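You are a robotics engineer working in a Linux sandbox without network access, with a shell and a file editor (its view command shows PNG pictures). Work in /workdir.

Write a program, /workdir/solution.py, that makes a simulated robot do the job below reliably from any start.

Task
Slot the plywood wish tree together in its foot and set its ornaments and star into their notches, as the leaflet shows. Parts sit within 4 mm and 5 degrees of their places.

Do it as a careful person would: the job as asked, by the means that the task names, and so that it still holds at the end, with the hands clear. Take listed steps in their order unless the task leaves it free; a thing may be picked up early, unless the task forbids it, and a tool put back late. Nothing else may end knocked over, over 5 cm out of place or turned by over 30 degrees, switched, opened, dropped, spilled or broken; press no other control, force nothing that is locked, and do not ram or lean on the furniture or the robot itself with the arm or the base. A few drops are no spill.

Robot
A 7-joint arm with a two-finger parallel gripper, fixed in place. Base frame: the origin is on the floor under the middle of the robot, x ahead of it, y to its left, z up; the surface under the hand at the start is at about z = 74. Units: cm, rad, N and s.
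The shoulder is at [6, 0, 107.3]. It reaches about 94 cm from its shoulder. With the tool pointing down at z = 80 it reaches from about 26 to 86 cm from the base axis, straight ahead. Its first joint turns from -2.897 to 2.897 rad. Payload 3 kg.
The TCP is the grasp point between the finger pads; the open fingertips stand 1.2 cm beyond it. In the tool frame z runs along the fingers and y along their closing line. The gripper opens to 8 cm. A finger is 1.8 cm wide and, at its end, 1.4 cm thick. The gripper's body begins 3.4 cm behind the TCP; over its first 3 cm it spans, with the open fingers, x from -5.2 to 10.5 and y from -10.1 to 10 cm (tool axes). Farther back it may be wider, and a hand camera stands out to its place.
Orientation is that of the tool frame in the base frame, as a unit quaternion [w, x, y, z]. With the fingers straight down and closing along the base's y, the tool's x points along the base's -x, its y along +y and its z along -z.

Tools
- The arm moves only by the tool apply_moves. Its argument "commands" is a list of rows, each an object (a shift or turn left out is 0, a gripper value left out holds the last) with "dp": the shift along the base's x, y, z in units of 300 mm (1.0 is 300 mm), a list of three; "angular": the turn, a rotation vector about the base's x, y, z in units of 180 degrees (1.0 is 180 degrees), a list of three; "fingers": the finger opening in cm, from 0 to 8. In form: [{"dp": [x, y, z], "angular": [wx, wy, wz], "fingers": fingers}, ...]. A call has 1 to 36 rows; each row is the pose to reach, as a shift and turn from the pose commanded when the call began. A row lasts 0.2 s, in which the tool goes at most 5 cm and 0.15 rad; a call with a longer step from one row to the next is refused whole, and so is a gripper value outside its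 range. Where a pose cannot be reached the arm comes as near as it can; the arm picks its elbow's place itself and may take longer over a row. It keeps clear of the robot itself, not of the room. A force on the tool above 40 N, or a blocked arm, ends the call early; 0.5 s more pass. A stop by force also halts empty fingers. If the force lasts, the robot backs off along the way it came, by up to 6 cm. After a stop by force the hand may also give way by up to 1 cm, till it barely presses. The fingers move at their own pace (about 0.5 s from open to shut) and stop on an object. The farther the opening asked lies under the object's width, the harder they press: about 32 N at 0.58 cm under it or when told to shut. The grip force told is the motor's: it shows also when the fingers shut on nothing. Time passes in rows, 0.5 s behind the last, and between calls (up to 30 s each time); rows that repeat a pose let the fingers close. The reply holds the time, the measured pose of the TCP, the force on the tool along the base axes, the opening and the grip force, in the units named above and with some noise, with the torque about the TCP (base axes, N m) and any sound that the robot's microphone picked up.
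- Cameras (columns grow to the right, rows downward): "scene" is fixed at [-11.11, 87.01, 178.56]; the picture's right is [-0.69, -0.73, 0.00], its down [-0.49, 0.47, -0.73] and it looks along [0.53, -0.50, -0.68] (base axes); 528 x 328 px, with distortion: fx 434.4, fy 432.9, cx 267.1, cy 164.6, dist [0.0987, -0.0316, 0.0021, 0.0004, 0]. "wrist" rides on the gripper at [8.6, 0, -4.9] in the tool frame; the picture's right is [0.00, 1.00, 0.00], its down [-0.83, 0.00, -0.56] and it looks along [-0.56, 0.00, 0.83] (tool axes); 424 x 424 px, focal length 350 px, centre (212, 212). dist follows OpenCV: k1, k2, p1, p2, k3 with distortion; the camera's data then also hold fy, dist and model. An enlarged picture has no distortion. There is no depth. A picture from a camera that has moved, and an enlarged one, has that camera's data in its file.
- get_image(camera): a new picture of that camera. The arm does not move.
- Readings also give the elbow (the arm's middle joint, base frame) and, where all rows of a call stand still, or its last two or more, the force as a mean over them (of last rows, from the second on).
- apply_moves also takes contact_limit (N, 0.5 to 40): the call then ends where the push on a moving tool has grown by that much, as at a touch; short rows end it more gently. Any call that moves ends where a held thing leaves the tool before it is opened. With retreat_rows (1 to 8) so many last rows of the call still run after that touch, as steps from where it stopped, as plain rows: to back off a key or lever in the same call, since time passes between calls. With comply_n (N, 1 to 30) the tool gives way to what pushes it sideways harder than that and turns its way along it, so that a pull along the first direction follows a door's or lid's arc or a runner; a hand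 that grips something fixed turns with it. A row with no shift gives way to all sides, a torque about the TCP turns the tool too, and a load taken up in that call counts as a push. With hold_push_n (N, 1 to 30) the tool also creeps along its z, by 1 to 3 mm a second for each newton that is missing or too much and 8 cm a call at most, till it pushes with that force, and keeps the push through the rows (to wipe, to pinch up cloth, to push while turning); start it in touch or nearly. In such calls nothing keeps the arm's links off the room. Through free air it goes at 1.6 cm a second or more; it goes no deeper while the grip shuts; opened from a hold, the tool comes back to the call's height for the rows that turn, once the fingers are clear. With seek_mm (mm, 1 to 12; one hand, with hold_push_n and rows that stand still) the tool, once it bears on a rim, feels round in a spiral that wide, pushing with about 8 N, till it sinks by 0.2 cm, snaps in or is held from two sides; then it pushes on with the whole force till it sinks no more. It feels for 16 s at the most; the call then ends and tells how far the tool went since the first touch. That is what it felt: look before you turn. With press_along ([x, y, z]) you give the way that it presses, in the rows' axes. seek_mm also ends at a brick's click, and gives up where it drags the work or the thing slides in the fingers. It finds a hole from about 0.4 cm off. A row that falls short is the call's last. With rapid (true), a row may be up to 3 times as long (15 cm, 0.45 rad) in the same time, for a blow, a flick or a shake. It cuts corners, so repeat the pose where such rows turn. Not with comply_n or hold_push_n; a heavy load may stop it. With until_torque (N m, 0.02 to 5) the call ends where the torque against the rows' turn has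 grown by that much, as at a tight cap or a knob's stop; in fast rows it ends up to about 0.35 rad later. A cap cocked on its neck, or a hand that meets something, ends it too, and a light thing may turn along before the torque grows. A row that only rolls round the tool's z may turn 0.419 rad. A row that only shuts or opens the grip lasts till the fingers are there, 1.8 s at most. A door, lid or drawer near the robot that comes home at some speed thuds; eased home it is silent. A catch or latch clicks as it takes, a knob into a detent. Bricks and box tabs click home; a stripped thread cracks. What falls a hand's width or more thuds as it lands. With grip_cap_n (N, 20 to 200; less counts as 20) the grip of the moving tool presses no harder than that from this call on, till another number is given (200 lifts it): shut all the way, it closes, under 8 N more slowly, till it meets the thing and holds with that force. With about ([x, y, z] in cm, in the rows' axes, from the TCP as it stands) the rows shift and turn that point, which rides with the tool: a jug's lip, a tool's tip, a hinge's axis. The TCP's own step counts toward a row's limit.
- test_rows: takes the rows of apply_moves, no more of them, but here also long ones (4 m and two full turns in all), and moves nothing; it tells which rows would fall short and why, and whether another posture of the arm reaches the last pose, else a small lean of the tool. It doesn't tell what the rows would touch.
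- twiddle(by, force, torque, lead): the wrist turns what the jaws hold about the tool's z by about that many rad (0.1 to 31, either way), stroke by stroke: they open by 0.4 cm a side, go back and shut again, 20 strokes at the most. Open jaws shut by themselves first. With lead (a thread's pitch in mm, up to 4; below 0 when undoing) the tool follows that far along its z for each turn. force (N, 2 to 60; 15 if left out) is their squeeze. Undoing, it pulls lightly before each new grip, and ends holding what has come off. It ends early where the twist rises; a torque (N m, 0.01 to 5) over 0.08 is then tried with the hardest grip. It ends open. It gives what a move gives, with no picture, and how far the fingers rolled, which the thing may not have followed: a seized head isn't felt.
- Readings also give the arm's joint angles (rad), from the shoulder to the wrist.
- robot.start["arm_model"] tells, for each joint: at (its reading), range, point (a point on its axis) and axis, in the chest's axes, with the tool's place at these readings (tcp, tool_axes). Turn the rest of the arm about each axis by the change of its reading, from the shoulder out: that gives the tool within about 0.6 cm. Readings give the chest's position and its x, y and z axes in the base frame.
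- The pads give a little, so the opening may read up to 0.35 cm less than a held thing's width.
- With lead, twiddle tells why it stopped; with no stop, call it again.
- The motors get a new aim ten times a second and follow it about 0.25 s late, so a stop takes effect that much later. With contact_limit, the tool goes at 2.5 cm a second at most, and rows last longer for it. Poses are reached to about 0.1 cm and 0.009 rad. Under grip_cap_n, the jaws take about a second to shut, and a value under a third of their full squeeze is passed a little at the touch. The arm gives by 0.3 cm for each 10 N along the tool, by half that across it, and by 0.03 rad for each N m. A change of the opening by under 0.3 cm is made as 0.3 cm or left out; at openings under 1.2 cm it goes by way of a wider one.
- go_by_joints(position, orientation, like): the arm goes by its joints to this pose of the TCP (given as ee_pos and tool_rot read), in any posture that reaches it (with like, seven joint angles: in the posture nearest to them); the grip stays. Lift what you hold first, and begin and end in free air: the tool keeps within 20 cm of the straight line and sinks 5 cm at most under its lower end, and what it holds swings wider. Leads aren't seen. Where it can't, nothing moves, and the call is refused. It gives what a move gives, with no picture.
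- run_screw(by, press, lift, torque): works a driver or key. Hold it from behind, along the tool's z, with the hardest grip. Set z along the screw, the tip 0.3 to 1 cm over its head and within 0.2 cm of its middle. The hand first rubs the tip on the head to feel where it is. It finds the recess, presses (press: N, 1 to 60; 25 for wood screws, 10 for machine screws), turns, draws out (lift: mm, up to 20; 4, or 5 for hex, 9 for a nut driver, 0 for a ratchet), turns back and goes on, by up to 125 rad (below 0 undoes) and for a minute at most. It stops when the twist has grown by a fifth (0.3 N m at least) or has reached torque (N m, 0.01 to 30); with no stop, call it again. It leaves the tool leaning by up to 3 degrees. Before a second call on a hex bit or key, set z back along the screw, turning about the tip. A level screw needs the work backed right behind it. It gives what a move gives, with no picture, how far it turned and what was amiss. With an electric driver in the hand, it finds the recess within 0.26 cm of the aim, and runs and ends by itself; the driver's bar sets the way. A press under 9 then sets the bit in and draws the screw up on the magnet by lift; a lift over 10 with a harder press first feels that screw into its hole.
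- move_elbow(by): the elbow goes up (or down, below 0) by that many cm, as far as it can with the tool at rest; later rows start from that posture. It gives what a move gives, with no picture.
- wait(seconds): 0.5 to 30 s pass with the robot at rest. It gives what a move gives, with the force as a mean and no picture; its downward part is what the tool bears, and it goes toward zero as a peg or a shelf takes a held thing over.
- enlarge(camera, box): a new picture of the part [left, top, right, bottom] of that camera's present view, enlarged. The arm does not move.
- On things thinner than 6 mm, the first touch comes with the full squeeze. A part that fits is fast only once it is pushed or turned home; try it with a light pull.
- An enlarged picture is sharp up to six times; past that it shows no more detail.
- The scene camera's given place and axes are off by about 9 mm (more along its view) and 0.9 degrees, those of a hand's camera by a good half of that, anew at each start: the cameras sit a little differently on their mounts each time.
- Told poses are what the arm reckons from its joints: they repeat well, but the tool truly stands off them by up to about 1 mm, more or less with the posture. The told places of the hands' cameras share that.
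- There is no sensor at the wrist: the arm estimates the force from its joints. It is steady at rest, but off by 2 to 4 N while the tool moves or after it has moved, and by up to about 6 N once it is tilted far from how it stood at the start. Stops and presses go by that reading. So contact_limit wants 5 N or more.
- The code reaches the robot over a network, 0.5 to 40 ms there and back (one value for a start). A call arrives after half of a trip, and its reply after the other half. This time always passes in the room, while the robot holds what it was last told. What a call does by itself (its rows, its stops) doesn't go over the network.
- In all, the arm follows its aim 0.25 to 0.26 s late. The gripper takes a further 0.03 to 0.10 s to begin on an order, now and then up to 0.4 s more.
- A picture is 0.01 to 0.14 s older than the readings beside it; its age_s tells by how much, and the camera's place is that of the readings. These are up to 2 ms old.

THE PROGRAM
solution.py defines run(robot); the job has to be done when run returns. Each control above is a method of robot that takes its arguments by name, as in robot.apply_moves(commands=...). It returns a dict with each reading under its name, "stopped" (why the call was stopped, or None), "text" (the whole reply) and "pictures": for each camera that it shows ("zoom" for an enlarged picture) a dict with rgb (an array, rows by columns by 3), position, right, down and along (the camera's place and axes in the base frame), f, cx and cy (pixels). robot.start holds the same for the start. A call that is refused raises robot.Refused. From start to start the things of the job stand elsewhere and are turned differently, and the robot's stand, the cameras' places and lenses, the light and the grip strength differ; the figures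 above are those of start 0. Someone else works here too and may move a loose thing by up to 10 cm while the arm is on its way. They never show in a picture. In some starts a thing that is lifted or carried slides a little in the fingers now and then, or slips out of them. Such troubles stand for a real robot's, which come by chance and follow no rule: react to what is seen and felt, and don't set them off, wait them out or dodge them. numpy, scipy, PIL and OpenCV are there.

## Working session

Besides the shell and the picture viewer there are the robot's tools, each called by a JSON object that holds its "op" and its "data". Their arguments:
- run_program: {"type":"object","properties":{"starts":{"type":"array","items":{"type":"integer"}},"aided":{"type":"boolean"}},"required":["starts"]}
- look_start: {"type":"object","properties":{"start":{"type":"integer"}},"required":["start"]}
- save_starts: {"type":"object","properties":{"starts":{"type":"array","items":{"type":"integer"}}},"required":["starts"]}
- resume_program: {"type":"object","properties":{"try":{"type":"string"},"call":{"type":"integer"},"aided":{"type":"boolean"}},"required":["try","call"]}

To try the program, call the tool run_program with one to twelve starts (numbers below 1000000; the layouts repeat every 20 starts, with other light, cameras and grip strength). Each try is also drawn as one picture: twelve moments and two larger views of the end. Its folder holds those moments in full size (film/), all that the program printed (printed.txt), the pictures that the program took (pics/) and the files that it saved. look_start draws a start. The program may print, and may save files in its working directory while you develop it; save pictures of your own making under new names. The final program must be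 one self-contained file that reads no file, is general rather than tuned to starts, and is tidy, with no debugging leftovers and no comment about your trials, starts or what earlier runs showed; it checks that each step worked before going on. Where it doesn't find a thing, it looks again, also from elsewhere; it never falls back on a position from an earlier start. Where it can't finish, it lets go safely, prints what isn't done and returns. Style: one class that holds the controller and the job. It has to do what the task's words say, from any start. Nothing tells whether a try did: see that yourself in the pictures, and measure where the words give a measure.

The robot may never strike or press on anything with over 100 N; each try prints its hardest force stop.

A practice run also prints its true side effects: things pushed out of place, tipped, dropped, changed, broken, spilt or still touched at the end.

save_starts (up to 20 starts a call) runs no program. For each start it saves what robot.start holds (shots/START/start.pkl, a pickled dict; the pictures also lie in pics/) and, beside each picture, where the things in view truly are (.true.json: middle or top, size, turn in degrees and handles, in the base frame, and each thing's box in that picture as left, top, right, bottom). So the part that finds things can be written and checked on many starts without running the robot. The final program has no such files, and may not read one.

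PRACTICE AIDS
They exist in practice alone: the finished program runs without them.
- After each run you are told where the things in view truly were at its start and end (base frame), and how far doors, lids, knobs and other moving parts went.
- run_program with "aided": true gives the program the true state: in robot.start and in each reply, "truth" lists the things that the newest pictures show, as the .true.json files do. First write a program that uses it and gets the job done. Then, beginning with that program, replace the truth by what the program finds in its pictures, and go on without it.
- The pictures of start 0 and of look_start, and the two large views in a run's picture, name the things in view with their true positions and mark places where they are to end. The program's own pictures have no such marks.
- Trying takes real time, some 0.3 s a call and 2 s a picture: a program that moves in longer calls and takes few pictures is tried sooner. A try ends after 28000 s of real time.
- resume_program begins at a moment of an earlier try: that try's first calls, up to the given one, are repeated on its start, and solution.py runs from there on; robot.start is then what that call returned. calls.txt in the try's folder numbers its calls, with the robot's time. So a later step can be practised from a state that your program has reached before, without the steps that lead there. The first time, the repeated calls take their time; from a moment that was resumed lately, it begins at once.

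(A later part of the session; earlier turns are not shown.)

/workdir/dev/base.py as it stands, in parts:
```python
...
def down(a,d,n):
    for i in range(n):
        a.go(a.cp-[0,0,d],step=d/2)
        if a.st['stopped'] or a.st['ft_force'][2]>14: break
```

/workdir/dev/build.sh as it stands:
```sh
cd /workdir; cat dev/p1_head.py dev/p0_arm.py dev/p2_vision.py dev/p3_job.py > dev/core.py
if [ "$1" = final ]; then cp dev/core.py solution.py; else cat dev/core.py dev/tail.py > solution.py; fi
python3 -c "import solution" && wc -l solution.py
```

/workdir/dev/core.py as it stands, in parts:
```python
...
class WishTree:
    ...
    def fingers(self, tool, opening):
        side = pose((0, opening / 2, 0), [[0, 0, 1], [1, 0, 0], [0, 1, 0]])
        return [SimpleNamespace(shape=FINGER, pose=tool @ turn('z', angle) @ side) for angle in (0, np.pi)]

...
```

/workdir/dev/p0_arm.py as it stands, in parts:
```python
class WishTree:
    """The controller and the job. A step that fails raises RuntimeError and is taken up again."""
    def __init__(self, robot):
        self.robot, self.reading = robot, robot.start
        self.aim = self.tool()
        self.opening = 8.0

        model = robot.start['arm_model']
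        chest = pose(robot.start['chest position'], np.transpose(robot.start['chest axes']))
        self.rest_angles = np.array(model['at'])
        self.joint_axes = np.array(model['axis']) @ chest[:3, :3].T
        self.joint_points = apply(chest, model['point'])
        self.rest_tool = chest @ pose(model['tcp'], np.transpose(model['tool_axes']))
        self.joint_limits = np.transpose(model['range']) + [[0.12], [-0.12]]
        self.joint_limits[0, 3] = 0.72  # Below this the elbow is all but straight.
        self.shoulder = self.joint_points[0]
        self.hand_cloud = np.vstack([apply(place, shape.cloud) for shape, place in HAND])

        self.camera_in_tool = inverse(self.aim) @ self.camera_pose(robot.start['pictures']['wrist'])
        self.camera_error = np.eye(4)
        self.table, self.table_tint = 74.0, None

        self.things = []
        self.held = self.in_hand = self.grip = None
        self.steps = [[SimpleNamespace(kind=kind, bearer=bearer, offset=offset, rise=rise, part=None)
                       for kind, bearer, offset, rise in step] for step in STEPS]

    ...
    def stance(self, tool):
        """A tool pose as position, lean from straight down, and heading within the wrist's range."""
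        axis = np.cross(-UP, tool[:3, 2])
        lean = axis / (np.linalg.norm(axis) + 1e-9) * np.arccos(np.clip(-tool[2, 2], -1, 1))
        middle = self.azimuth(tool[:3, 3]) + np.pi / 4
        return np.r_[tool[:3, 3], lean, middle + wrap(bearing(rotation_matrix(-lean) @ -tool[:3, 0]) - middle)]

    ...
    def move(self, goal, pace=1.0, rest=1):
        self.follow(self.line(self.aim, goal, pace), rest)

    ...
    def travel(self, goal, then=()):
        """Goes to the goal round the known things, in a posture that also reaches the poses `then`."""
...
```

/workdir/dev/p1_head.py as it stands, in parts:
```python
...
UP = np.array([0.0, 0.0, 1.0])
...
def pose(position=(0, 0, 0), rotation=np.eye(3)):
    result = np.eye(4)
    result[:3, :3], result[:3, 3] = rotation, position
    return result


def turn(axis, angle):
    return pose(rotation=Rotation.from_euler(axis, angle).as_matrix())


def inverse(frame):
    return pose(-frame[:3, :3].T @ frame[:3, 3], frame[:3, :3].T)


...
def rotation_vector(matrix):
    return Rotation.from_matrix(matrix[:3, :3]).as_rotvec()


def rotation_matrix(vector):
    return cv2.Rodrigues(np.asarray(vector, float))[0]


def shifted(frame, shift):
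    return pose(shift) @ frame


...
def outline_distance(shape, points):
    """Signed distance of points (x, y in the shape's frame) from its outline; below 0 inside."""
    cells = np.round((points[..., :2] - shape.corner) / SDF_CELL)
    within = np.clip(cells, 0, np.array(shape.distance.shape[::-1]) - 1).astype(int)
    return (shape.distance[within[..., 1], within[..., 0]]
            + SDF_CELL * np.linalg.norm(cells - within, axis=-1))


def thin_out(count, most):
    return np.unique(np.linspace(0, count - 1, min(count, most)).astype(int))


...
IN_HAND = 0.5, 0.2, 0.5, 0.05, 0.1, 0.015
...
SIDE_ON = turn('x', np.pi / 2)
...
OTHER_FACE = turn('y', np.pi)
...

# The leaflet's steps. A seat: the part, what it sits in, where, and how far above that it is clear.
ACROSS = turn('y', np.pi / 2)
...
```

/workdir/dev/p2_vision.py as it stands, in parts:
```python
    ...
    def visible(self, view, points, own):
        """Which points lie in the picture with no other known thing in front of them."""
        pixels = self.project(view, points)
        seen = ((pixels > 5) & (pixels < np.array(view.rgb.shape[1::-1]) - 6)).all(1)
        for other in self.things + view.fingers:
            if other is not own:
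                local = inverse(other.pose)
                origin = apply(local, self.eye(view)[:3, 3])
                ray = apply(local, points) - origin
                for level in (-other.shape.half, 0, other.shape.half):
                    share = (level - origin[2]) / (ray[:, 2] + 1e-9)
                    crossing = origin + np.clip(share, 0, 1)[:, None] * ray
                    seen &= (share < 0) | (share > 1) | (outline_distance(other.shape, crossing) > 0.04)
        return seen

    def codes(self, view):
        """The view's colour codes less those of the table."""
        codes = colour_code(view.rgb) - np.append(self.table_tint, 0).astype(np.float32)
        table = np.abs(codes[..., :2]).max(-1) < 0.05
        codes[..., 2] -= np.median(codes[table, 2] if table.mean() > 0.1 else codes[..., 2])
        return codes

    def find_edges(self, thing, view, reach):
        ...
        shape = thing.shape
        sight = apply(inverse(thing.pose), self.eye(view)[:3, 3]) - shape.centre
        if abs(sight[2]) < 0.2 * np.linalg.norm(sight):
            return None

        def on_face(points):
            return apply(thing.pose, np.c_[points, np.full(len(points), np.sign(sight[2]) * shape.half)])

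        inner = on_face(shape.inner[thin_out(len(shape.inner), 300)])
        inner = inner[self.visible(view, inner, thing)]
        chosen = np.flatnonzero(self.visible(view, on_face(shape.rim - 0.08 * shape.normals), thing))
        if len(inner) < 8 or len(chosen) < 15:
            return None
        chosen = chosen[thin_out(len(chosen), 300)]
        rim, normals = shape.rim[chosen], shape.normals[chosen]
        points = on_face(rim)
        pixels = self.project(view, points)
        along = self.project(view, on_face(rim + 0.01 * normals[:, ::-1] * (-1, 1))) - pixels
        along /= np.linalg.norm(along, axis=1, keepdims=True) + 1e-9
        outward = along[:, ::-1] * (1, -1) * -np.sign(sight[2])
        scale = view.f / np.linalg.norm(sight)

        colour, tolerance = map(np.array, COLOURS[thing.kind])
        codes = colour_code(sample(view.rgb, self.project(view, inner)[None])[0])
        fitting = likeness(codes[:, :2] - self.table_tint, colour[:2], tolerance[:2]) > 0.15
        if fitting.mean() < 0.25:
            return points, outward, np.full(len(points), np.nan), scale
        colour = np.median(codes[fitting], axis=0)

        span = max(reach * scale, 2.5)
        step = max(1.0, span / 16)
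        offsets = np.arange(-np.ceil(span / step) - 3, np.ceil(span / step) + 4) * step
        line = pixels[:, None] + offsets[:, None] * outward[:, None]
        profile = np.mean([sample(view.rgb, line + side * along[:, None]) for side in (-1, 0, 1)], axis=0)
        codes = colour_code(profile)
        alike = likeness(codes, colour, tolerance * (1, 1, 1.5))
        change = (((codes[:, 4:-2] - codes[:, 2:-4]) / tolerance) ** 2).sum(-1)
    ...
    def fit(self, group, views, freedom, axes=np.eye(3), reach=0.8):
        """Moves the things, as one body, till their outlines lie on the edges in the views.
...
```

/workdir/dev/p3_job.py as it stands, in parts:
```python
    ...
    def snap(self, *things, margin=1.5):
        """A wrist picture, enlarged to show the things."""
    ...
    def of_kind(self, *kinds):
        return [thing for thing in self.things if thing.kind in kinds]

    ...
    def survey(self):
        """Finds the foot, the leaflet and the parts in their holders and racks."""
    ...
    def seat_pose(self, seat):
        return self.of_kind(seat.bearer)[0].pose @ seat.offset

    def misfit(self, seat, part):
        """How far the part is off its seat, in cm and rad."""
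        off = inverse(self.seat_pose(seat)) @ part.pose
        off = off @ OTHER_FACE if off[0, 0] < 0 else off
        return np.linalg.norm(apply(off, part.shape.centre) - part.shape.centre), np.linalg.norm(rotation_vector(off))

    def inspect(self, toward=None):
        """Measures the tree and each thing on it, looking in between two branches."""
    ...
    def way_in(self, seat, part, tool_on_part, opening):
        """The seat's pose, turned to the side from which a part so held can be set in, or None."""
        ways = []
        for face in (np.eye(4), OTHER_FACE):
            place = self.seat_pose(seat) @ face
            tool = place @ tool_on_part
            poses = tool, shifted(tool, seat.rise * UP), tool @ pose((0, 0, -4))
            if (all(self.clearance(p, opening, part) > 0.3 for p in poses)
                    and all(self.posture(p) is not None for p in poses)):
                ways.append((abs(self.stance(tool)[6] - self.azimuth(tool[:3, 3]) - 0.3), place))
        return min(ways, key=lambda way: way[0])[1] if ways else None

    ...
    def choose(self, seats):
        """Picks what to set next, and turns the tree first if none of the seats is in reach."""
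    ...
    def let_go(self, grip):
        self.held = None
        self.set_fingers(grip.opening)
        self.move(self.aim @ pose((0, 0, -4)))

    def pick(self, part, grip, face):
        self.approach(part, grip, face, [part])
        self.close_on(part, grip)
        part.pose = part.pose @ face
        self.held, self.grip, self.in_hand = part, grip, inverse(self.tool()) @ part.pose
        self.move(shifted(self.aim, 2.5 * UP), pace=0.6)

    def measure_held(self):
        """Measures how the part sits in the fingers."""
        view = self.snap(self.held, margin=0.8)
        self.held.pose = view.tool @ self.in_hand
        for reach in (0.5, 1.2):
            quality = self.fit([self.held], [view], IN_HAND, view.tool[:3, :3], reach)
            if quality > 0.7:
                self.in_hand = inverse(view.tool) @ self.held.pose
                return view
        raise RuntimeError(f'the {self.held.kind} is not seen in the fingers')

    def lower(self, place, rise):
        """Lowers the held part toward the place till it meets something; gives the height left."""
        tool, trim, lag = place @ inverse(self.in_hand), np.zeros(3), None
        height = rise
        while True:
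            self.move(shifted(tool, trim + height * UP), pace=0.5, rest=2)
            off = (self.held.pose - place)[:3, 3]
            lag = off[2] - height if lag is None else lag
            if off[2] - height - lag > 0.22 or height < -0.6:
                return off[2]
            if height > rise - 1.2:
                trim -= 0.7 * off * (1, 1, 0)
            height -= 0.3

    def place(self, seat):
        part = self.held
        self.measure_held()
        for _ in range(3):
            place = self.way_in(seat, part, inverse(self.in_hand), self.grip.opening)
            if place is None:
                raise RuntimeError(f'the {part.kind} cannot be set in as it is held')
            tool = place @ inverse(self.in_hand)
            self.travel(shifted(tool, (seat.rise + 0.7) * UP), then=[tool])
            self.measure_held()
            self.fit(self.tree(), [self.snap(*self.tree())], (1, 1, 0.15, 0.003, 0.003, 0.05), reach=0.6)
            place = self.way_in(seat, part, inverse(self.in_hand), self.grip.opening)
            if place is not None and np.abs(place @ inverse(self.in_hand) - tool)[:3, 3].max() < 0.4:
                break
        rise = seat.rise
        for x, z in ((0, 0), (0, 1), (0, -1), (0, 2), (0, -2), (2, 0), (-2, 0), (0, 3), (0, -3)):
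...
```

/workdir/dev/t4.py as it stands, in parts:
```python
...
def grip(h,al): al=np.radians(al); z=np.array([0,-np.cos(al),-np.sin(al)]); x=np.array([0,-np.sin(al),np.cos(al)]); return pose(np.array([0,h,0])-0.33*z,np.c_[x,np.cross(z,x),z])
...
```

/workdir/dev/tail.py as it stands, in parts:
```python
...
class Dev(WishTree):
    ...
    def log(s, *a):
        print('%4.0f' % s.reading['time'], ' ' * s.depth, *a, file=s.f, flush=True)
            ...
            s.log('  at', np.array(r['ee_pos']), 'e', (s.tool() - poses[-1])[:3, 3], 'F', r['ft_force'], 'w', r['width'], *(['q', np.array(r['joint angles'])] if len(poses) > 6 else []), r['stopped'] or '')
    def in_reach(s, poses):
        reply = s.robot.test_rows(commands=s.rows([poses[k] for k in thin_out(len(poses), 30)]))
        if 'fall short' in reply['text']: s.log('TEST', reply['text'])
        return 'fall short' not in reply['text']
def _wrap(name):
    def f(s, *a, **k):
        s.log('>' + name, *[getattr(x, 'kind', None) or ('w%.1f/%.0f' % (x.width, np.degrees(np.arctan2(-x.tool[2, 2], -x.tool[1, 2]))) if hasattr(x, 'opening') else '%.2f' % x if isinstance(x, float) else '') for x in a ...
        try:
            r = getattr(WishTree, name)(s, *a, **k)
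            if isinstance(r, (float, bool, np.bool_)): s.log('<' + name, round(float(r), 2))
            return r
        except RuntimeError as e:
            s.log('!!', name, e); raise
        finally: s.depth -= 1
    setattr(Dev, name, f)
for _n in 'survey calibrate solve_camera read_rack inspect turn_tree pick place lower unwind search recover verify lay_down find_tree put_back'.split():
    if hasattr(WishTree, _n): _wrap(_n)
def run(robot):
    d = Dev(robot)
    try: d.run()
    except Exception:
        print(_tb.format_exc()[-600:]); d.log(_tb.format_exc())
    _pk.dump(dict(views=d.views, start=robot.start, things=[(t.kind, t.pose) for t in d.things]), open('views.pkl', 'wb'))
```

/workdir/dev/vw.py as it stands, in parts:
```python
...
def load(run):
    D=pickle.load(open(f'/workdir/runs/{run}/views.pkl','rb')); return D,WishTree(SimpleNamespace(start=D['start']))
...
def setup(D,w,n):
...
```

```bash
cd /workdir/dev; cat off.py | head -40; wc -l t?.py; cat t5.py | head -40
```

```text
import pickle,numpy as np,cv2,time,sys
src=open('dev/p1_head.py').read()+'\nclass V:\n'+open('dev/p2_vision.py').read()
exec(src)
np.set_printoptions(precision=3,suppress=True,linewidth=200)
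def mk(start):
    v=V(); v.things=[]; v.reading=dict(width=8); v.camera_error=np.eye(4); v.table=74
    q=start['tool_rot']; tool=pose(start['ee_pos'],Rotation.from_quat(q[1:]+q[:1]).as_matrix())
    v.camera_in_tool=inverse(tool)@v.camera_pose(start['pictures']['wrist']); return v
def half(p): return dict(p,rgb=cv2.resize(p['rgb'],(424,424),interpolation=cv2.INTER_AREA),f=p['f']/2,cx=p['cx']/2,cy=p['cy']/2)
def tint(v,views):
    c=np.vstack([colour_code(w.rgb).reshape(-1,3) for w in views]); v.table_tint=np.median(c[(c[:,0]>0.08)&(c[:,1]>0.08)&(c[:,2]>4.2),:2],0)
def draw(v,view,things,sc=2):
    im=cv2.resize(view.rgb.astype('u1'),None,fx=sc,fy=sc,interpolation=cv2.INTER_CUBIC)
    for t in things:
        e=v.find_edges(t,view,0.15)
        if e is None: continue
        p=v.project(view,e[0])
        for a,n,m in zip(p,e[1],e[2]):
            cv2.circle(im,tuple(np.round((a+.5)*sc-.5).astype(int)),0,(255,0,255) if np.isfinite(m) else (0,0,255),-1)
            if np.isfinite(m): cv2.circle(im,tuple(np.round((a+n*m+.5)*sc-.5).astype(int)),0,(0,255,255),-1)
    return im[...,::-1]
NAME={'foot':'tree foot','light':'light','dark':'dark','leaflet':'leaflet','long_rack':'ornament holder','short_rack':'ornament holder'}
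def err(t,truth):
    c=t.pose[:3,3]; cand=[x for x in truth if x['name'].startswith(NAME.get(t.kind,t.kind))]
    if not cand: return str(c)
    x=min(cand,key=lambda x:np.linalg.norm(np.array(x['centre'][:2])-c[:2]))
    return '%.2f,%.2f,%.1f'%(c[0]-x['centre'][0],c[1]-x['centre'][1],(np.degrees(bearing(t.pose[:3,0]))-x['yaw']+90)%180-90)
def thing(kind,p): return SimpleNamespace(kind=kind,shape=SHAPES[kind],pose=p)
def calib(v,C,x):
    t=thing('foot',pose(x['centre'])@turn('z',np.radians(x['yaw']))); S=[]; Q=[]
    for c in C:
        u=thing('foot',t.pose); v.fit([u],[c],FREE,reach=1.5); q=v.fit([u],[c],FREE,reach=0.3); Q.append(q)
        if q>0.8: S.append((c.camera,inverse(v.eye(c))@u.pose))
    return t,v.solve_camera(t,S),Q
def standing(x): return pose(np.r_[x['centre'][:2],x['foot_top_z'][0]])@turn('z',np.radians(x['yaw']))@turn('x',np.pi/2)
  10 t1.py
   8 t2.py
   8 t3.py
  35 t4.py
  17 t5.py
  78 total
import io,contextlib
exec(open('dev/off.py').read())
body=open('dev/t4.py').read().split('\n',1)[1].split("pickle.dump")[0].replace("('o4','bell',4),","").replace("for e in L[:7]: use(v,thing('foot',f.pose),[v.make_view(e['pic'])],FREE)","for e in L[:6]: use(v,thing('foot',f.pose),[v.make_view(e['pic'])],FREE)")
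def segd(p,V):
    a=V[:-1]; d=V[1:]-a; t=np.clip(((p[:,None]-a)*d).sum(-1)/(d*d).sum(-1),0,1); r=p[:,None]-a-t[...,None]*d
    k=np.linalg.norm(r,axis=-1).argmin(1); n=np.c_[d[:,1],-d[:,0]]/np.linalg.norm(d,axis=1)[:,None]; return ((p-a[k])*n[k]).sum(1)
for it in range(3):
    with contextlib.redirect_stdout(io.StringIO()): exec(body)
    for kind in OUTLINES:
        p=np.vstack(P[kind]); p[:,0]=np.abs(p[:,0]); V0=np.array(OUTLINES[kind],float)
        def res(x):
            V=x.reshape(-1,2); W=np.vstack([[-0.01,V[0,1]],V,[-0.01,V[-1,1]]]); return np.r_[segd(p,W)/0.01,(V-V0).ravel()/0.05]
        VV=least_squares(res,V0.ravel(),loss="soft_l1").x.reshape(-1,2); VV[:,1]-=VV[:,1].min() if kind!='parcel' else 0
        OUTLINES[kind]=[tuple(x) for x in VV]; SHAPES[kind]=slab(PLY,mirrored(OUTLINES[kind]),grain=0.5 if kind in('light','dark') else .25)
        if it==2: print(kind,np.round(VV,2).tolist())
p=np.abs(np.vstack(P['foot']))
print('foot',np.median(p[(p[:,1]<.25)&(p[:,0]<5),0]),np.median(p[(p[:,0]>1)&(p[:,0]<3.7),1][p[(p[:,0]>1)&(p[:,0]<3.7),1]<1]),np.median(p[(p[:,0]<.25)&(p[:,1]<5),1]),np.median(p[(p[:,1]>1)&(p[:,1]<2.3)&(p[:,0]<1),0]))
```

```bash
cd /workdir/dev; python3 - <<'E'
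s=open('p2_vision.py').read()
s=s.replace("""                for level in (-other.shape.half, 0, other.shape.half):
""","""                for level in (other.shape.half + 0.12) * np.array([-1, 0, 1]):
""")
s=s.replace("""        inner = on_face(shape.inner[thin_out(len(shape.inner), 300)])
        inner = inner[self.visible(view, inner, thing)]
""","""        deep = shape.inner[outline_distance(shape, shape.inner) < -min(reach, 0.1 * shape.radius)]
        inner = on_face(deep[thin_out(len(deep), 300)])
        inner = inner[self.visible(view, inner, thing)]
""")
s=s.replace("""        colour = np.median(codes[fitting], axis=0)
""","""        nearest = np.linalg.norm(points[:, None] - inner[fitting], axis=-1).argsort(1)[:, :15]
        colour = np.median(codes[fitting][nearest], axis=1, keepdims=True)
""")
open('p2_vision.py','w').write(s)
E
sh build.sh; cat > rf.py <<'E'
import sys; from vw import *
# refit: run n kind(s) freedom
def refit(run,n,kinds,freedom,reach=0.6,start=None):
    D,w=load(run); e=D['views'][n]; fits=e['fits']; e['fits']=[]; v,_=setup(D,w,n)
    g=[t for t in w.things if t.kind in kinds]
    if start is not None: start(w,g)
    b=g[0].pose; q=w.fit(g,[v],freedom,reach=reach); return w,v,g,q
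if __name__=='__main__':
    D,w=load('013_start5'); F=[t[1] for t in D['views'][19]['things'] if t[0]=='foot'][0]
    for n in range(17,34):
        def st(w,g):
            M=F@inverse(g[0].pose)
            for t in g: t.pose=M@t.pose
            for k,p in sum(D['views'][n]['fits'],[]):
                if k=='dark' or (k=='light' and n<19): [t for t in w.things if t.kind==k][0].pose=p
        w,v,g,q=refit('013_start5',n,['foot']+(['light'] if n>18 else []),(1,1,.15,.003,.003,.05),start=st)
        o=inverse(F)@g[0].pose; h=[t for t in w.things if t.kind==('dark' if n>20 else 'light')][0]
        print(n,'%.2f'%q,o[:3,3],np.degrees(rotation_vector(o)),'held in foot',(inverse(g[0].pose)@h.pose)[:3,3])
E
python3 rf.py; cat t2.py t3.py | cut -c1-260
```

```text
1088 solution.py
17 1.00 [ 0. -0.  0.] [ 0.01 -0.03 -0.02] held in foot [-0.15  0.08  2.73]
18 1.00 [-0.01  0.    0.  ] [ 0.02  0.04 -0.01] held in foot [-0.04  0.04  2.13]
19 0.02 [0.45 0.34 0.01] [ 0.02 -0.   -1.76] held in foot [0. 0. 0.]
20 0.02 [0.35 0.19 0.03] [ 0.01 -0.   -2.06] held in foot [0. 0. 0.]
21 0.00 [0. 0. 0.] [-0.  0. -0.] held in foot [ 13.42 -26.42  -0.54]
22 0.00 [0. 0. 0.] [-0.  0. -0.] held in foot [ 13.44 -26.43   1.96]
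23 0.00 [0. 0. 0.] [-0.  0. -0.] held in foot [-0.02 -0.1  17.67]
24 0.00 [0. 0. 0.] [-0.  0. -0.] held in foot [-0.02 -0.1  17.67]
25 0.00 [0. 0. 0.] [ 0. -0. -0.] held in foot [-0.15 -0.11  7.73]
26 0.00 [0. 0. 0.] [ 0. -0. -0.] held in foot [-0.29 -0.05  7.73]
27 0.00 [0. 0. 0.] [ 0. -0. -0.] held in foot [-0.15 -0.03  2.02]
28 0.00 [0. 0. 0.] [ 0. -0. -0.] held in foot [-0.31 -0.03  1.96]
29 0.00 [0. 0. 0.] [ 0. -0. -0.] held in foot [-0.05 -0.07  1.96]
30 0.00 [0. 0. 0.] [ 0. -0. -0.] held in foot [-0.26 -0.24  1.97]
31 0.00 [0. 0. 0.] [ 0. -0. -0.] held in foot [-0.23 -0.05  1.95]
32 0.00 [0. 0. 0.] [ 0. -0. -0.] held in foot [-0.36 -0.05  1.98]
33 0.00 [0. 0. 0.] [ 0. -0. -0.] held in foot [-0.04 -0.03  1.96]
exec(open('dev/off.py').read())
ims=[]
for k in (6,7):
    D=pickle.load(open(f'runs/012_start{k}/log.pkl','rb')); v=mk(D['start']); W=[v.make_view(half(e['pic'])) for e in D['log'][:3]]; tint(v,W)
    w=W[1]; t=v.detect('foot',w,FLAT); ims.append(draw(v,w,[t],1)); ims.append(cv2.cvtColor((255*likeness(v.codes(w),*WOOD)).astype('u1'),cv2.COLOR_GRAY2BGR))
    for g in v.guess_poses('foot',w,FLAT):
        t=SimpleNamespace(kind='foot',shape=SHAPES['foot'],pose=g); a=err(t,D['truth']); q=v.fit([t],[w],ON_TABLE,reach=0.75); print(k,a,q,err(t,D['truth']))
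cv2.imwrite('dev/m.png',np.hstack(ims))
exec(open('dev/off.py').read())
for k in (0,1,4,6,7,9,11,15):
    D=pickle.load(open(f'runs/012_start{k}/log.pkl','rb')); v=mk(D['start']); W=[v.make_view(half(e['pic'])) for e in D['log'][:3]]; tint(v,W)
    C=[v.make_view(e['pic']) for e in D['log'][3:]]
    t,r,Q=calib(v,C,D['truth'][0]); out=[]
    for kind,i,w in (('light',1,2),('dark',2,0),('foot',0,1)):
        u=thing(kind,standing(D['truth'][i]) if i else t.pose); q=v.fit([u],[v.make_view(D['log'][w]['pic'])],FREE); out.append('%s %.2f %s z%.2f'%(kind,q,err(u,D['truth']),u.pose[2,3]))
    print(k,'%.2f %.2f'%(r,min(Q)),err(t,D['truth']),'z %.2f'%t.pose[2,3],v.camera_error[:3,3],rotation_vector(v.camera_error),*out)
```

```bash
cd /workdir/dev; sed -i 's/g=\[t for t in w.things if t.kind in kinds\]/g=[t for k in kinds for t in w.things if t.kind==k]/' rf.py; python3 rf.py; cd ..; sed -i "s/v.things=\[\]/v.things=[]/" dev/off.py; python3 dev/t3.py
```

```text
17 1.00 [ 0. -0.  0.] [ 0.01 -0.03 -0.02] held in foot [-0.15  0.08  2.73]
18 1.00 [-0.01  0.    0.  ] [ 0.02  0.04 -0.01] held in foot [-0.04  0.04  2.13]
19 0.96 [-0.07 -0.05  0.02] [-0.04  0.34  0.02] held in foot [ 0.   0.  -0.3]
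20 0.96 [-0.04 -0.02 -0.03] [-0.08  0.18 -0.02] held in foot [ 0.08  0.05 -0.29]
21 0.00 [0. 0. 0.] [0. 0. 0.] held in foot [ 13.42 -26.42  -0.54]
22 0.00 [0. 0. 0.] [0. 0. 0.] held in foot [ 13.44 -26.43   1.96]
23 0.85 [-0.08  0.04 -0.01] [0.05 0.01 0.01] held in foot [ 0.06 -0.13 17.68]
24 0.83 [-0.08  0.06 -0.04] [0.07 0.01 0.04] held in foot [ 0.06 -0.14 17.71]
25 0.77 [-0.03  0.03 -0.04] [ 0.04  0.01 -0.11] held in foot [-0.12 -0.13  7.76]
26 0.80 [-0.03  0.06 -0.03] [0.07 0.   0.05] held in foot [-0.26 -0.1   7.75]
27 0.80 [-0.06  0.04 -0.03] [ 0.05  0.   -0.02] held in foot [-0.09 -0.07  2.06]
28 0.79 [-0.03  0.04 -0.03] [ 0.12 -0.01 -0.06] held in foot [-0.28 -0.07  2.  ]
29 0.76 [-0.05  0.01 -0.05] [ 0.02  0.   -0.01] held in foot [ 0.   -0.08  2.01]
30 0.66 [-0.09 -0.15 -0.02] [-0.02  0.   -0.1 ] held in foot [-0.18 -0.1   2.  ]
31 0.67 [-0.06 -0.14 -0.04] [-0.01  0.   -0.1 ] held in foot [-0.17  0.09  1.98]
32 0.64 [-0.09 -0.14 -0.05] [-0.   -0.   -0.14] held in foot [-0.28  0.09  2.03]
33 0.71 [-0.1  -0.1  -0.04] [-0.02 -0.   -0.09] held in foot [0.06 0.07 2.  ]
0 0.41 1.00 -0.05,-0.14,-0.1 z 75.26 [-0.555  0.32  -0.143] [0.005 0.    0.004] light 0.87 -0.12,-0.25,0.1 z74.78 dark 0.87 -0.00,-0.10,-0.1 z74.73 foot 1.00 -0.13,-0.17,-0.2 z75.28
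1 0.42 0.99 0.02,-0.08,0.4 z 75.16 [ 0.425 -0.073  0.242] [ 0.001  0.007 -0.001] light 0.84 -0.13,-0.22,0.4 z74.81 dark 0.85 0.25,-0.04,-0.1 z74.48 foot 1.00 -0.00,-0.14,0.3 z75.24
4 0.54 0.98 0.13,-0.18,-0.2 z 75.11 [ 0.548 -0.513 -0.228] [-0.002  0.003  0.004] light 0.83 0.14,-0.42,-0.5 z74.76 dark 0.84 0.39,-0.02,0.3 z74.44 foot 1.00 0.05,-0.41,-0.2 z75.28
6 0.80 1.00 -0.03,-0.14,-0.4 z 75.19 [-0.157  0.763 -1.698] [0.002 0.017 0.004] light 0.86 -0.06,-0.15,0.2 z74.74 dark 0.87 -0.06,-0.01,0.2 z74.77 foot 1.00 -0.03,-0.20,-0.3 z75.20
7 0.74 0.99 -0.11,0.00,-0.3 z 75.29 [-0.05   0.189  1.388] [ 0.008 -0.006  0.01 ] light 0.86 -0.30,-0.23,-0.0 z74.83 dark 0.86 0.05,0.06,-0.5 z74.53 foot 1.00 -0.33,-0.16,-0.4 z75.38
9 0.40 1.00 -0.09,0.15,0.3 z 75.19 [-0.004  0.33   0.306] [-0.001 -0.011 -0.003] light 0.80 0.06,0.07,-0.2 z74.79 dark 0.86 0.08,0.15,-0.5 z74.69 foot 1.00 -0.06,0.09,0.2 z75.20
11 0.41 0.99 -0.07,0.03,-0.3 z 75.22 [-0.157 -0.011  0.067] [ 0.005  0.001 -0.006] light 0.80 -0.14,0.19,0.4 z74.79 dark 0.88 -0.11,0.06,0.5 z74.77 foot 1.00 -0.12,0.11,-0.4 z75.22
15 0.33 0.95 0.11,0.03,-0.0 z 75.21 [ 0.086  0.096 -0.593] [0.005 0.002 0.005] light 0.87 -0.07,-0.07,0.5 z74.77 dark 0.85 0.07,0.09,0.5 z74.65 foot 1.00 -0.07,0.01,0.0 z75.35
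```

```bash
cd /workdir/dev; python3 - <<'E'
s=open('p1_head.py').read()
a=s.index("# The leaflet's steps.")
s=s[:a]+'''# The leaflet's steps. A seat: the part, what it sits in, where, and the heights above that from
# which it is lined up, one for each slot that it has to enter on its way down.
ACROSS = turn('y', np.pi / 2)
STEPS = [
    [('light', 'foot', pose((0, 0, -0.3)) @ SIDE_ON, (2.7,))],
    [('dark', 'foot', pose((0, 0, -0.3)) @ SIDE_ON @ ACROSS, (17.7, 8.5, 2.7))],
    [(kind, panel, pose((x, 3.3, 0)) @ ACROSS, (3.3,))
     for kind, panel in (('bell', 'dark'), ('ball', 'light')) for x in (-9.2, 9.2)],
    [('parcel', 'light', pose((x, 9.0, 0)) @ ACROSS, (3.3,)) for x in (-5.6, 5.6)],
    [('star', 'dark', pose((0, 17.2, 0)) @ ACROSS, (3.9,))],
]
'''
open('p1_head.py','w').write(s)
s=open('p0_arm.py').read()
s=s.replace("offset=offset, rise=rise, part=None)","offset=offset, gates=gates, part=None)").replace("offset, rise in step]","offset, gates in step]")
open('p0_arm.py','w').write(s)
s=open('p3_job.py').read()
s=s.replace("shifted(tool, seat.rise * UP), tool @","shifted(tool, seat.gates[0] * UP), tool @")
a=s.index("    def measure_held(self):")
s=s[:a]+'''    def measure_held(self):
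        """Measures how the part sits in the fingers."""
        view = self.snap(self.held, margin=0.8)
        for reach in (0.5, 1.2):
            self.held.pose = view.tool @ self.in_hand
            if self.fit([self.held], [view], IN_HAND, view.tool[:3, :3], reach) > 0.7:
                self.in_hand = inverse(view.tool) @ self.held.pose
                return view
        self.held.pose = view.tool @ self.in_hand
        raise RuntimeError(f'the {self.held.kind} is not seen in the fingers')

    def line_up(self, seat):
        """Measures the held part and the tree below it; gives the seat's pose, facing as the part does."""
        views = [self.measure_held()]
        tree = self.tree()
        bearer = self.of_kind(seat.bearer)[0]
        views.append(self.snap(tree[0]))
        poses = [thing.pose for thing in tree]
        if self.fit(tree, views, (1, 1, 0.1, 0.002, 0.002, 0.05), reach=0.5) < 0.5:
            for thing, before in zip(tree, poses):
                thing.pose = before
        place = self.seat_pose(seat)
        return place if place[:3, 0] @ self.held.pose[:3, 0] > 0 else place @ OTHER_FACE

    def sink(self, place, top, bottom):
        """Lowers the held part over the place in short steps till it meets something.

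        Each step makes up for what the arm was off in the last. Gives the part's pose over the
        place where it was last free, and the height at which it stopped.
        """
        tool, trim, twist, lags = place @ inverse(self.in_hand), np.zeros(3), np.zeros(3), []
        for height in np.arange(top, bottom - 0.1, -0.22):
            target = place[:3, 3] + height * UP
            self.move(pose(target + trim, rotation_matrix(twist)) @ pose(-place[:3, 3]) @ tool, pace=0.5, rest=2)
            off = self.held.pose[:3, 3] - target
            if lags and off[2] - np.median(lags) > 0.2:
                break
            lags.append(off[2])
            free = inverse(place) @ self.held.pose
            if top - height < 1.0:
                trim -= 0.5 * off * (1, 1, 0)
                twist -= 0.5 * rotation_vector(self.held.pose @ inverse(place))
        return free, height + off[2]

    def enter(self, seat, top, bottom):
        """Takes the held part through one gate, trying next to where it was blocked before."""
        narrow = seat.bearer == 'foot' and bottom < 0
        play = np.array([0.2, 0.04 if narrow else 0.16])
        offsets = np.array(list(product(np.arange(-4, 5) * 0.1, np.arange(-20, 21) * 0.02)))
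        chances = 1 / (1 + ((offsets / 0.12) ** 2).sum(1)) ** 2
        for _ in range(16 if narrow else 6):
            place = self.line_up(seat)
            x, z = offsets[chances.argmax()]
            free, height = self.sink(place @ pose((x, 0, z)), top, bottom)
            if height < max(bottom, 0) + 0.4:
                return place, height
            tried = free[[0, 2], 3] + (x, z)
            chances *= 1 - 0.9 * np.exp(-(((offsets - tried) / play) ** 4).sum(1))
            self.move(shifted(self.aim, (top + 0.4 - height) * UP), pace=0.5, rest=2)
        raise RuntimeError(f'the {self.held.kind} does not go in')

    def place(self, seat):
        part = self.held
        self.measure_held()
        for _ in range(3):
            place = self.way_in(seat, part, inverse(self.in_hand), self.grip.opening)
            if place is None:
                raise RuntimeError(f'the {part.kind} cannot be set in as it is held')
            tool = place @ inverse(self.in_hand)
            self.travel(shifted(tool, (seat.gates[0] + 0.5) * UP), then=[tool])
            if np.abs(self.line_up(seat) @ inverse(self.in_hand) - tool)[:3, 3].max() < 0.4:
                break
        for top, below in zip(seat.gates, seat.gates[1:] + (None,)):
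            place, height = self.enter(seat, top, top - 1.8 if below else -0.5)
            if below:
                self.move(shifted(self.aim, (below + 0.3 - height) * UP), pace=0.6, rest=2)
        self.move(shifted(self.aim, 0.15 * UP))
        heading = self.stance(self.aim)[6]
        self.let_go(self.grip)
        seat.part = part
        part.pose = place
        self.inspect(heading)
        quality = self.fit([part], [self.snap(part)], (0.5, 0.5, 0.5, 0.1, 0.1, 0.1), reach=0.5)
        distance, angle = self.misfit(seat, part)
        print(f'{part.kind}: {distance * 10:.1f} mm and {np.degrees(angle):.1f} degrees off its seat, {quality:.2f}')

    def run(self):
        self.survey()
        for step in self.steps:
            for _ in range(8):
                seats = [seat for seat in step if seat.part is None]
                if not seats:
                    break
                choice = self.choose(seats)
                if choice:
                    self.pick(*choice[1:])
                    self.place(choice[0])


def run(robot):
    WishTree(robot).run()
'''
open('p3_job.py','w').write(s)
s=open('tail.py').read()
s=s.replace("pick place lower unwind","pick place enter sink unwind")
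s=s.replace("""            if isinstance(r, (float""","""            if name == 'sink': s.log('<sink', 'x %.2f z %.2f yaw %.3f h %.2f' % (r[0][0, 3], r[0][2, 3], rotation_vector(r[0])[1], r[1]), 'aim', (inverse(s.lined) @ a[0])[[0, 2], 3])
            if isinstance(r, (float""")
s=s.replace("""    def in_reach(s, poses):""","""    def line_up(s, seat):
        s.lined = super().line_up(seat); return s.lined
    def in_reach(s, poses):""")
s=s.replace("print(_tb.format_exc()[-600:])","print(_tb.format_exc()[-200:])")
open('tail.py','w').write(s)
E
cat > lg.sh <<'E'
# usage: lg.sh run [from-time] [to-time]
awk -v a=${2:-0} -v b=${3:-99999} '$1+0>=a && $1+0<=b' /workdir/runs/$1/log.txt | grep -v '   at \|>sink' | sed 's/\([^ ]\)  */\1 /g; s/\[ /[/g; s/ \]/]/g' | cut -c1-${W:-120}
E
sh build.sh
```

```text
1118 solution.py
```

{"op": "run_program", "data": {"starts": [5,3,16]}}

```text
start 5: the program ran to its end; ended at 297 s after 247 calls; force stops 0; side effects: wt bell0 is still touched; picture: runs/014_start5/film.png
truly, at the start (base frame, cm): tree foot middle [71.7, 12.2, 75.3], turned 150.0 degrees; light green tree panel middle [72.1, 40.8, 83.1], turned -101.0 degrees; dark green tree panel middle [69.9, -17.5, 84.9], turned -124.0 degrees; ball ornament middle [51.1, 36.5, 76.9], turned -97.0 degrees; bell ornament middle [50.3, 29.9, 76.9], turned -97.0 degrees; parcel ornament middle [49.4, 23.4, 76.9], turned -97.0 degrees; parcel ornament middle [51.5, 11.8, 76.9], turned -88.0 degrees; star ornament middle [51.7, 5.2, 77.4], turned -88.0 degrees; ball ornament middle [51.9, -1.4, 76.9], turned -88.0 degrees; bell ornament middle [52.2, -8.0, 76.9], turned -88.0 degrees; ornament holder middle [51.8, 1.9, 74.8], turned -88.0 degrees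; panel holder middle [69.9, -17.5, 75.2], turned -124.0 degrees
truly, at the end (base frame, cm): tree foot middle [71.5, 12.1, 75.3], turned 149.0 degrees; light green tree panel middle [71.4, 11.9, 83.3], turned -31.0 degrees; dark green tree panel middle [71.4, 11.9, 85.2], turned 59.0 degrees; ball ornament middle [51.1, 36.5, 76.9], turned -97.0 degrees; bell ornament middle [66.7, 3.9, 80.8], turned -31.0 degrees; parcel ornament middle [49.4, 23.4, 76.9], turned -97.0 degrees; parcel ornament middle [51.5, 11.8, 76.9], turned -88.0 degrees; star ornament middle [51.7, 5.2, 77.4], turned -88.0 degrees; ball ornament middle [51.9, -1.4, 76.9], turned -88.0 degrees; bell ornament middle [52.2, -8.0, 76.9], turned -88.0 degrees; ornament holder middle [51.8, 1.9, 74.8], turned -88.0 degrees; panel holder middle [69.9, -17.4, 75.2], turned -124.0 degrees; leaflet middle [93.8, 18.0, 87.3], turned -91.0 degrees; ornament holder middle [50.3, 29.9, 74.8], turned -97.0 degrees; panel holder middle [72.1, 40.8, 75.2], turned -101.0 degrees
light: 0.7 mm and 0.1 degrees off its seat, 0.95
dark: 0.9 mm and 0.2 degrees off its seat, 0.95
       ~~~~~~~~~~~~~~~~~^^
  File "solution.py", line 970, in measure_held
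    raise RuntimeError(f'the {self.held.kind} is not seen in the fingers')
RuntimeError: the bell is not seen in the fingers

start 3: the program ran to its end; ended at 61 s after 50 calls; force stops 0; side effects: none; picture: runs/014_start3/film.png
truly, at the start (base frame, cm): tree foot middle [70.3, 11.6, 75.3], turned -179.0 degrees; light green tree panel middle [65.8, 37.7, 83.1], turned -87.0 degrees; dark green tree panel middle [66.6, -11.5, 84.9], turned -93.0 degrees; ball ornament middle [55.8, 47.7, 76.9], turned -120.0 degrees; bell ornament middle [52.5, 42.0, 76.9], turned -120.0 degrees; parcel ornament middle [49.2, 36.3, 76.9], turned -120.0 degrees; parcel ornament middle [53.1, 18.6, 76.9], turned -101.0 degrees; star ornament middle [51.8, 12.1, 77.4], turned -101.0 degrees; ball ornament middle [50.5, 5.6, 76.9], turned -101.0 degrees; bell ornament middle [49.2, -0.8, 76.9], turned -101.0 degrees; panel holder middle [66.6, -11.5, 75.2], turned -93.0 degrees; ornament holder middle [51.2, 8.9, 74.8], turned -101.0 degrees
truly, at the end (base frame, cm): tree foot middle [70.3, 11.6, 75.3], turned -179.0 degrees; light green tree panel middle [65.8, 37.7, 83.1], turned -87.0 degrees; dark green tree panel middle [66.6, -11.5, 84.9], turned -93.0 degrees; ball ornament middle [55.8, 47.7, 76.9], turned -120.0 degrees; bell ornament middle [52.5, 42.0, 76.9], turned -120.0 degrees; parcel ornament middle [49.2, 36.3, 76.9], turned -120.0 degrees; parcel ornament middle [53.1, 18.6, 76.9], turned -101.0 degrees; star ornament middle [51.8, 12.1, 77.4], turned -101.0 degrees; ball ornament middle [50.5, 5.6, 76.9], turned -101.0 degrees; bell ornament middle [49.2, -0.8, 76.9], turned -101.0 degrees
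^^^^^^^^^^^^^^^^^^^^^^^^^^^^^^^^^^^^^^^^^^^^^^^^^^^^^^^^^
  File "solution.py", line 404, in travel
    raise RuntimeError('found no free way for the arm')
RuntimeError: found no free way for the arm

start 16: the program ran to its end; ended at 48 s after 39 calls; force stops 0; side effects: none; picture: runs/014_start16/film.png
truly, at the start (base frame, cm): tree foot middle [64.8, 9.6, 75.3], turned 178.0 degrees; light green tree panel middle [64.2, 41.9, 83.1], turned -122.0 degrees; dark green tree panel middle [80.8, -12.9, 84.9], turned -91.0 degrees; ball ornament middle [42.8, 34.4, 76.9], turned -97.0 degrees; bell ornament middle [42.0, 27.9, 76.9], turned -97.0 degrees; parcel ornament middle [41.1, 21.3, 76.9], turned -97.0 degrees; parcel ornament middle [51.8, 9.4, 76.9], turned -106.0 degrees; star ornament middle [50.0, 3.0, 77.4], turned -106.0 degrees; ball ornament middle [48.2, -3.4, 76.9], turned -106.0 degrees; bell ornament middle [46.4, -9.7, 76.9], turned -106.0 degrees; ornament holder middle [49.1, -0.2, 74.8], turned -106.0 degrees; ornament holder middle [42.0, 27.9, 74.8], turned -97.0 degrees
truly, at the end (base frame, cm): tree foot middle [64.8, 9.6, 75.3], turned 178.0 degrees; light green tree panel middle [64.2, 41.9, 83.1], turned -122.0 degrees; dark green tree panel middle [80.8, -12.9, 84.9], turned -91.0 degrees; bell ornament middle [42.0, 27.9, 76.9], turned -97.0 degrees; parcel ornament middle [41.1, 21.3, 76.9], turned -97.0 degrees; parcel ornament middle [51.8, 9.4, 76.9], turned -106.0 degrees; star ornament middle [50.0, 3.0, 77.4], turned -106.0 degrees; ball ornament middle [48.2, -3.4, 76.9], turned -106.0 degrees; bell ornament middle [46.4, -9.7, 76.9], turned -106.0 degrees; ornament holder middle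 [49.1, -0.2, 74.8], turned -106.0 degrees; ornament holder middle [42.0, 27.9, 74.8], turned -97.0 degrees
054, in run
    choice = self.choose(seats)
  File "solution.py", line 903, in choose
    raise RuntimeError('no part for this step can be gripped')
RuntimeError: no part for this step can be gripped
```

```bash
cd /workdir; sh dev/lg.sh 014_start5 60 | grep -v 'File\|\^\|~' ; echo; sh dev/lg.sh 014_start3 0 | tail -22 | grep -v 'File\|\^\|~'; echo;  sh dev/lg.sh 014_start16 0 | grep -v 'File\|\^\|~' | grep -v 'fit foot'
```

```text
  61 fit light v14 0.98 [71.97 40.87 74.74] d [-0.11 -0.42 -0.11] [0.02 0.19 0.14]
  68 >place light
  68 fit light v15 1.00 [71.99 40.94 77.27] d [0.04 0.02 -0.04] [0.05 -0.02 0.1]
  74 fit light v16 0.98 [71.6 12.36 78.14] d [-0. 0. -0.] [0.03 -0.06 -0.05]
  74 fit foot v16 1.00 [71.57 12.24 75.21] d [0.01 0.01 0.02] [0.01 0.01 0.01]
  74 >enter light 2.70 -0.50
  74 fit light v18 0.98 [71.6 12.35 78.15] d [-0. 0. 0.] [-0. -0. -0.]
  74 fit foot v18 1.00 [71.57 12.23 75.22] d [-0. -0.01 0.] [-0.01 -0.02 -0.]
  82 <sink x -0.03 z -0.09 yaw 0.002 h 1.60 aim [0. 0.]
  84 fit light v20 0.96 [71.6 12.24 77.88] d [0.01 0.02 0.] [0.21 -0.11 -0.01]
  84 fit foot v20 1.00 [71.58 12.23 75.21] d [0.01 0. -0.] [-0.01 -0.04 -0.03]
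  92 <sink x 0.00 z 0.05 yaw -0.005 h 1.59 aim [0. 0.]
  94 fit light v22 0.97 [71.54 12.28 77.86] d [-0. 0. -0.] [-0.01 0.01 0.01]
  94 fit foot v22 1.00 [71.57 12.22 75.21] d [-0.01 -0.01 -0.] [0. -0.02 0.03]
 102 <sink x -0.02 z -0.04 yaw 0.001 h 1.61 aim [0. -0.02]
 104 fit light v24 0.97 [71.57 12.36 77.85] d [-0. -0. 0.] [-0.03 0.02 0.]
 104 fit foot v24 1.00 [71.59 12.24 75.23] d [0.02 0.02 0.02] [0.01 0.01 -0.02]
 114 <sink x -0.02 z -0.02 yaw 0.002 h 1.57 aim [0. 0.]
 116 fit light v26 0.97 [71.61 12.29 77.66] d [-0.01 -0.02 0.] [-0.11 0.07 0.]
 116 fit foot v26 1.00 [71.58 12.22 75.23] d [-0.01 -0.02 0.] [0.01 -0.01 0.02]
 124 <sink x 0.02 z 0.02 yaw 0.001 h 1.59 aim [-0. 0.1]
 126 fit light v28 0.97 [71.61 12.28 77.84] d [-0. -0.01 0.] [-0.03 0.02 -0.01]
 126 fit foot v28 1.00 [71.58 12.24 75.22] d [-0. 0.02 -0.01] [-0. -0.01 0.01]
 134 <sink x 0.08 z -0.17 yaw 0.001 h 1.60 aim [-0. 0.02]
 136 fit light v30 0.97 [71.75 12.31 77.84] d [0.01 0.01 -0.] [0.06 -0.01 0.01]
 136 fit foot v30 1.00 [71.58 12.22 75.22] d [-0. -0.02 -0.01] [-0. 0.03 -0.05]
 153 <sink x -0.03 z -0.01 yaw 0.002 h 0.01 aim [0. 0.02]
 158 >inspect 1.04
 161 fit foot+ v32 0.97 [71.52 12.23 75.21] d [-0.05 0.01 -0.01] [-0.27 0.23 -0.05]
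 161 fit foot v32 0.99 [71.54 12.22 75.2] d [0.02 -0.01 -0.01] [0.24 -0.08 0.13]
 161 fit light v32 0.94 [71.53 12.29 74.91] d [-0.01 0.03 -0.] [0.28 -0.11 0.1]
 161 fit light v33 0.95 [71.52 12.29 74.92] d [-0.01 -0. 0.01] [0.01 0. 0.]
 161 >pick dark w2.2/-0 
 170 fit dark v34 0.94 [69.85 -17.37 74.7] d [-0.59 -0.06 0.11] [0.19 0. 0.18]
 172 fit dark v35 0.95 [69.84 -17.39 74.73] d [-0. -0.01 0.03] [-0.01 0.01 0.01]
 178 >place dark
 178 fit dark v36 0.96 [69.82 -17.33 77.22] d [0.12 -0.15 -0.01] [-0.32 0.25 -0.03]
 190 fit dark v37 0.97 [71.62 12.19 93.06] d [-0.01 0. 0.01] [-0.01 0.01 -0.03]
 190 fit foot+ v37 0.85 [71.54 12.32 75.18] d [-0.01 0.09 -0.02] [0.04 -0.05 -0.01]
 190 >enter dark 17.70 15.90
 190 fit dark v39 0.97 [71.62 12.19 93.06] d [0. 0. -0.] [0.01 0.01 -0.]
 190 fit foot+ v39 0.85 [71.54 12.31 75.17] d [-0. -0. -0.] [0.04 -0.04 0.]
 201 <sink x -0.07 z 0.09 yaw -0.004 h 15.89 aim [0. 0.]
 206 >enter dark 8.50 6.70
 206 fit dark v41 0.92 [71.43 12.28 83.71] d [0. -0.01 -0.01] [-0.01 0.05 0.02]
 206 fit foot+ v41 0.76 [71.56 12.29 75.17] d [0.03 -0.03 -0.01] [0.01 -0.01 0.01]
 217 <sink x -0.00 z 0.12 yaw -0.000 h 6.72 aim [0. 0.]
 220 >enter dark 2.70 -0.50
 220 fit dark v43 0.88 [71.55 12.3 77.87] d [-0. 0. 0.] [0. -0.03 0.01]
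 220 fit foot+ v43 0.75 [71.59 12.26 75.17] d [0.03 -0.03 0.] [0.04 0.02 -0.06]
 228 <sink x -0.02 z 0.05 yaw -0.005 h 1.63 aim [0. 0.]
 230 fit dark v45 0.89 [71.49 12.26 77.76] d [-0.01 -0. -0.] [-0.01 0.08 -0.]
 230 fit foot+ v45 0.76 [71.57 12.28 75.18] d [-0.02 0.01 0.01] [-0. 0.01 0.06]
 246 <sink x 0.04 z -0.01 yaw 0.000 h 0.03 aim [-0. -0.02]
 251 >inspect -0.53
 256 fit foot+ v47 0.95 [71.55 12.18 75.19] d [-0.02 -0.09 0.] [0.04 0.03 0.07]
 256 fit foot v47 0.97 [71.52 12.21 75.21] d [-0.02 0.02 0.02] [-0.16 0.04 -0.09]
 256 fit light v47 0.94 [71.52 12.22 74.91] d [-0.01 -0.02 0.] [-0.11 0.01 -0.05]
 256 fit dark v47 0.94 [71.59 12.17 74.87] d [0.03 -0. -0.02] [-0.09 -0.05 0.06]
 256 fit dark v48 0.95 [71.59 12.16 74.87] d [0. -0.01 0.01] [-0.03 0. -0.03]
 256 >pick bell w3.1/30 
 261 fit bell v49 1.00 [50.14 29.93 74.64] d [0.23 -0.02 -0.1] [0.15 0.54 0.13]
 268 >place bell
 268 fit bell v50 1.00 [50.17 30.05 77.09] d [0.08 0.11 -0.07] [0.19 0.12 0.49]
 276 fit bell v51 0.99 [67.02 4.31 82.06] d [-0.01 -0.02 -0.01] [-0.7 0.44 -0.12]
 276 fit foot+ v51 0.84 [71.6 12.19 75.26] d [0.08 -0.01 0.05] [-0.03 -0.07 -0.09]
 276 >enter bell 3.30 -0.50
 276 fit bell v53 1.00 [67.02 4.31 82.06] d [-0. 0. -0.] [0.03 -0.04 0.06]
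 276 fit foot+ v53 0.81 [71.6 12.19 75.26] d [-0. -0.01 -0.01] [-0.05 0.01 -0.09]
 294 <sink x 0.02 z 0.04 yaw -0.000 h 0.61 aim [0. 0.]
 297 fit bell v55 0.00 [66.98 4.34 81.55] d [0. 0. 0.] [0. 0. 0.]
 297 fit bell v55 0.00 [66.98 4.34 81.55] d [0. 0. 0.] [0. 0. 0.]
 297 !! enter the bell is not seen in the fingers
 297 !! place the bell is not seen in the fingers
 297 Traceback (most recent call last):

  60 TEST would fall short: row 22, 23, 24, 25, 26, 27, 28, 29, 30 (row 22: joint 7 at its end (1 is at the shoulder); s
  60 TEST would fall short: row 20, 21, 22, 23, 24, 25, 26, 27, 28, 29, 30 (row 20: joint 7 at its end (1 is at the shou
  60 !! pick found no free way for the arm
  60 Traceback (most recent call last):
    try: d.run()
    self.pick(*choice[1:])
    r = getattr(WishTree, name)(s, *a, **k)
    self.approach(part, grip, face, [part])
    self.travel(tool @ pose((0, 0, -4)), then=[tool, shifted(tool, 2.5 * UP)])
    raise RuntimeError('found no free way for the arm')
RuntimeError: found no free way for the arm


   0 >survey
   3 detect foot v0 1.00 [63.74 9.33 75.44]
  11 detect leaflet v1 0.99 [83.37 22.92 87.58]
  11 detect leaflet v2 0.46 [80.92 21.39 87.06]
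  11 detect light v2 0.63 [63.35 40.99 75.05]
  11 detect dark v1 0.80 [80.43 -13.29 74.56]
  11 detect dark v3 0.79 [80.38 -12.7 74.26]
  11 >calibrate foot
  34 >solve_camera foot 
  34 <solve_camera 0.58
  34 <calibrate 1.0
  34 fit leaflet v1 0.93 [84.28 22.88 87.67] d [0.91 -0.03 0.09] [0.67 0.71 0.12]
  34 detect short_rack v2 0.96 [41.82 27.7 75.27]
  34 >read_rack short_rack
  34 TEST would fall short: row 10, 11, 12, 13, 14 (row 10: joint 6 at its end (1 is at the shoulder); short by 1.7 cm a
  34 TEST would fall short: row 11, 12, 13, 14, 15, 16 (row 11: joint 6 at its end (1 is at the shoulder); short by 1.7 
  34 TEST would fall short: row 7, 10, 11, 12, 13, 14, 15, 16 (row 7: joint 1 at its end (1 is at the shoulder); short b
  41 detect long_rack v9 0.55 [42.2 31.29 74.99]
  41 detect short_rack v9 0.78 [42.02 27.87 74.74]
  41 detect ball v10 0.87 [42.84 34.38 74.7]
  41 detect bell v10 0.88 [42.17 27.85 74.54]
  41 detect parcel v10 0.96 [41.15 21.32 74.62]
  41 detect short_rack v2 0.49 [66.77 47.12 72.6]
  41 detect short_rack v3 0.91 [49.58 2.03 75.22]
  41 >read_rack short_rack
  48 detect long_rack v11 0.76 [49.14 -0.16 74.76]
  48 detect short_rack v11 0.60 [49.19 0.56 74.96]
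  48 detect ball v12 0.87 [48.24 -3.3 74.67]
  48 detect bell v12 0.58 [46.07 -9.15 75.26]
  48 detect star v12 0.88 [49.94 3.06 74.92]
  48 detect parcel v12 0.93 [51.79 9.37 74.68]
  48 Traceback (most recent call last):
    try: d.run()
    choice = self.choose(seats)
    raise RuntimeError('no part for this step can be gripped')
RuntimeError: no part for this step can be gripped
```

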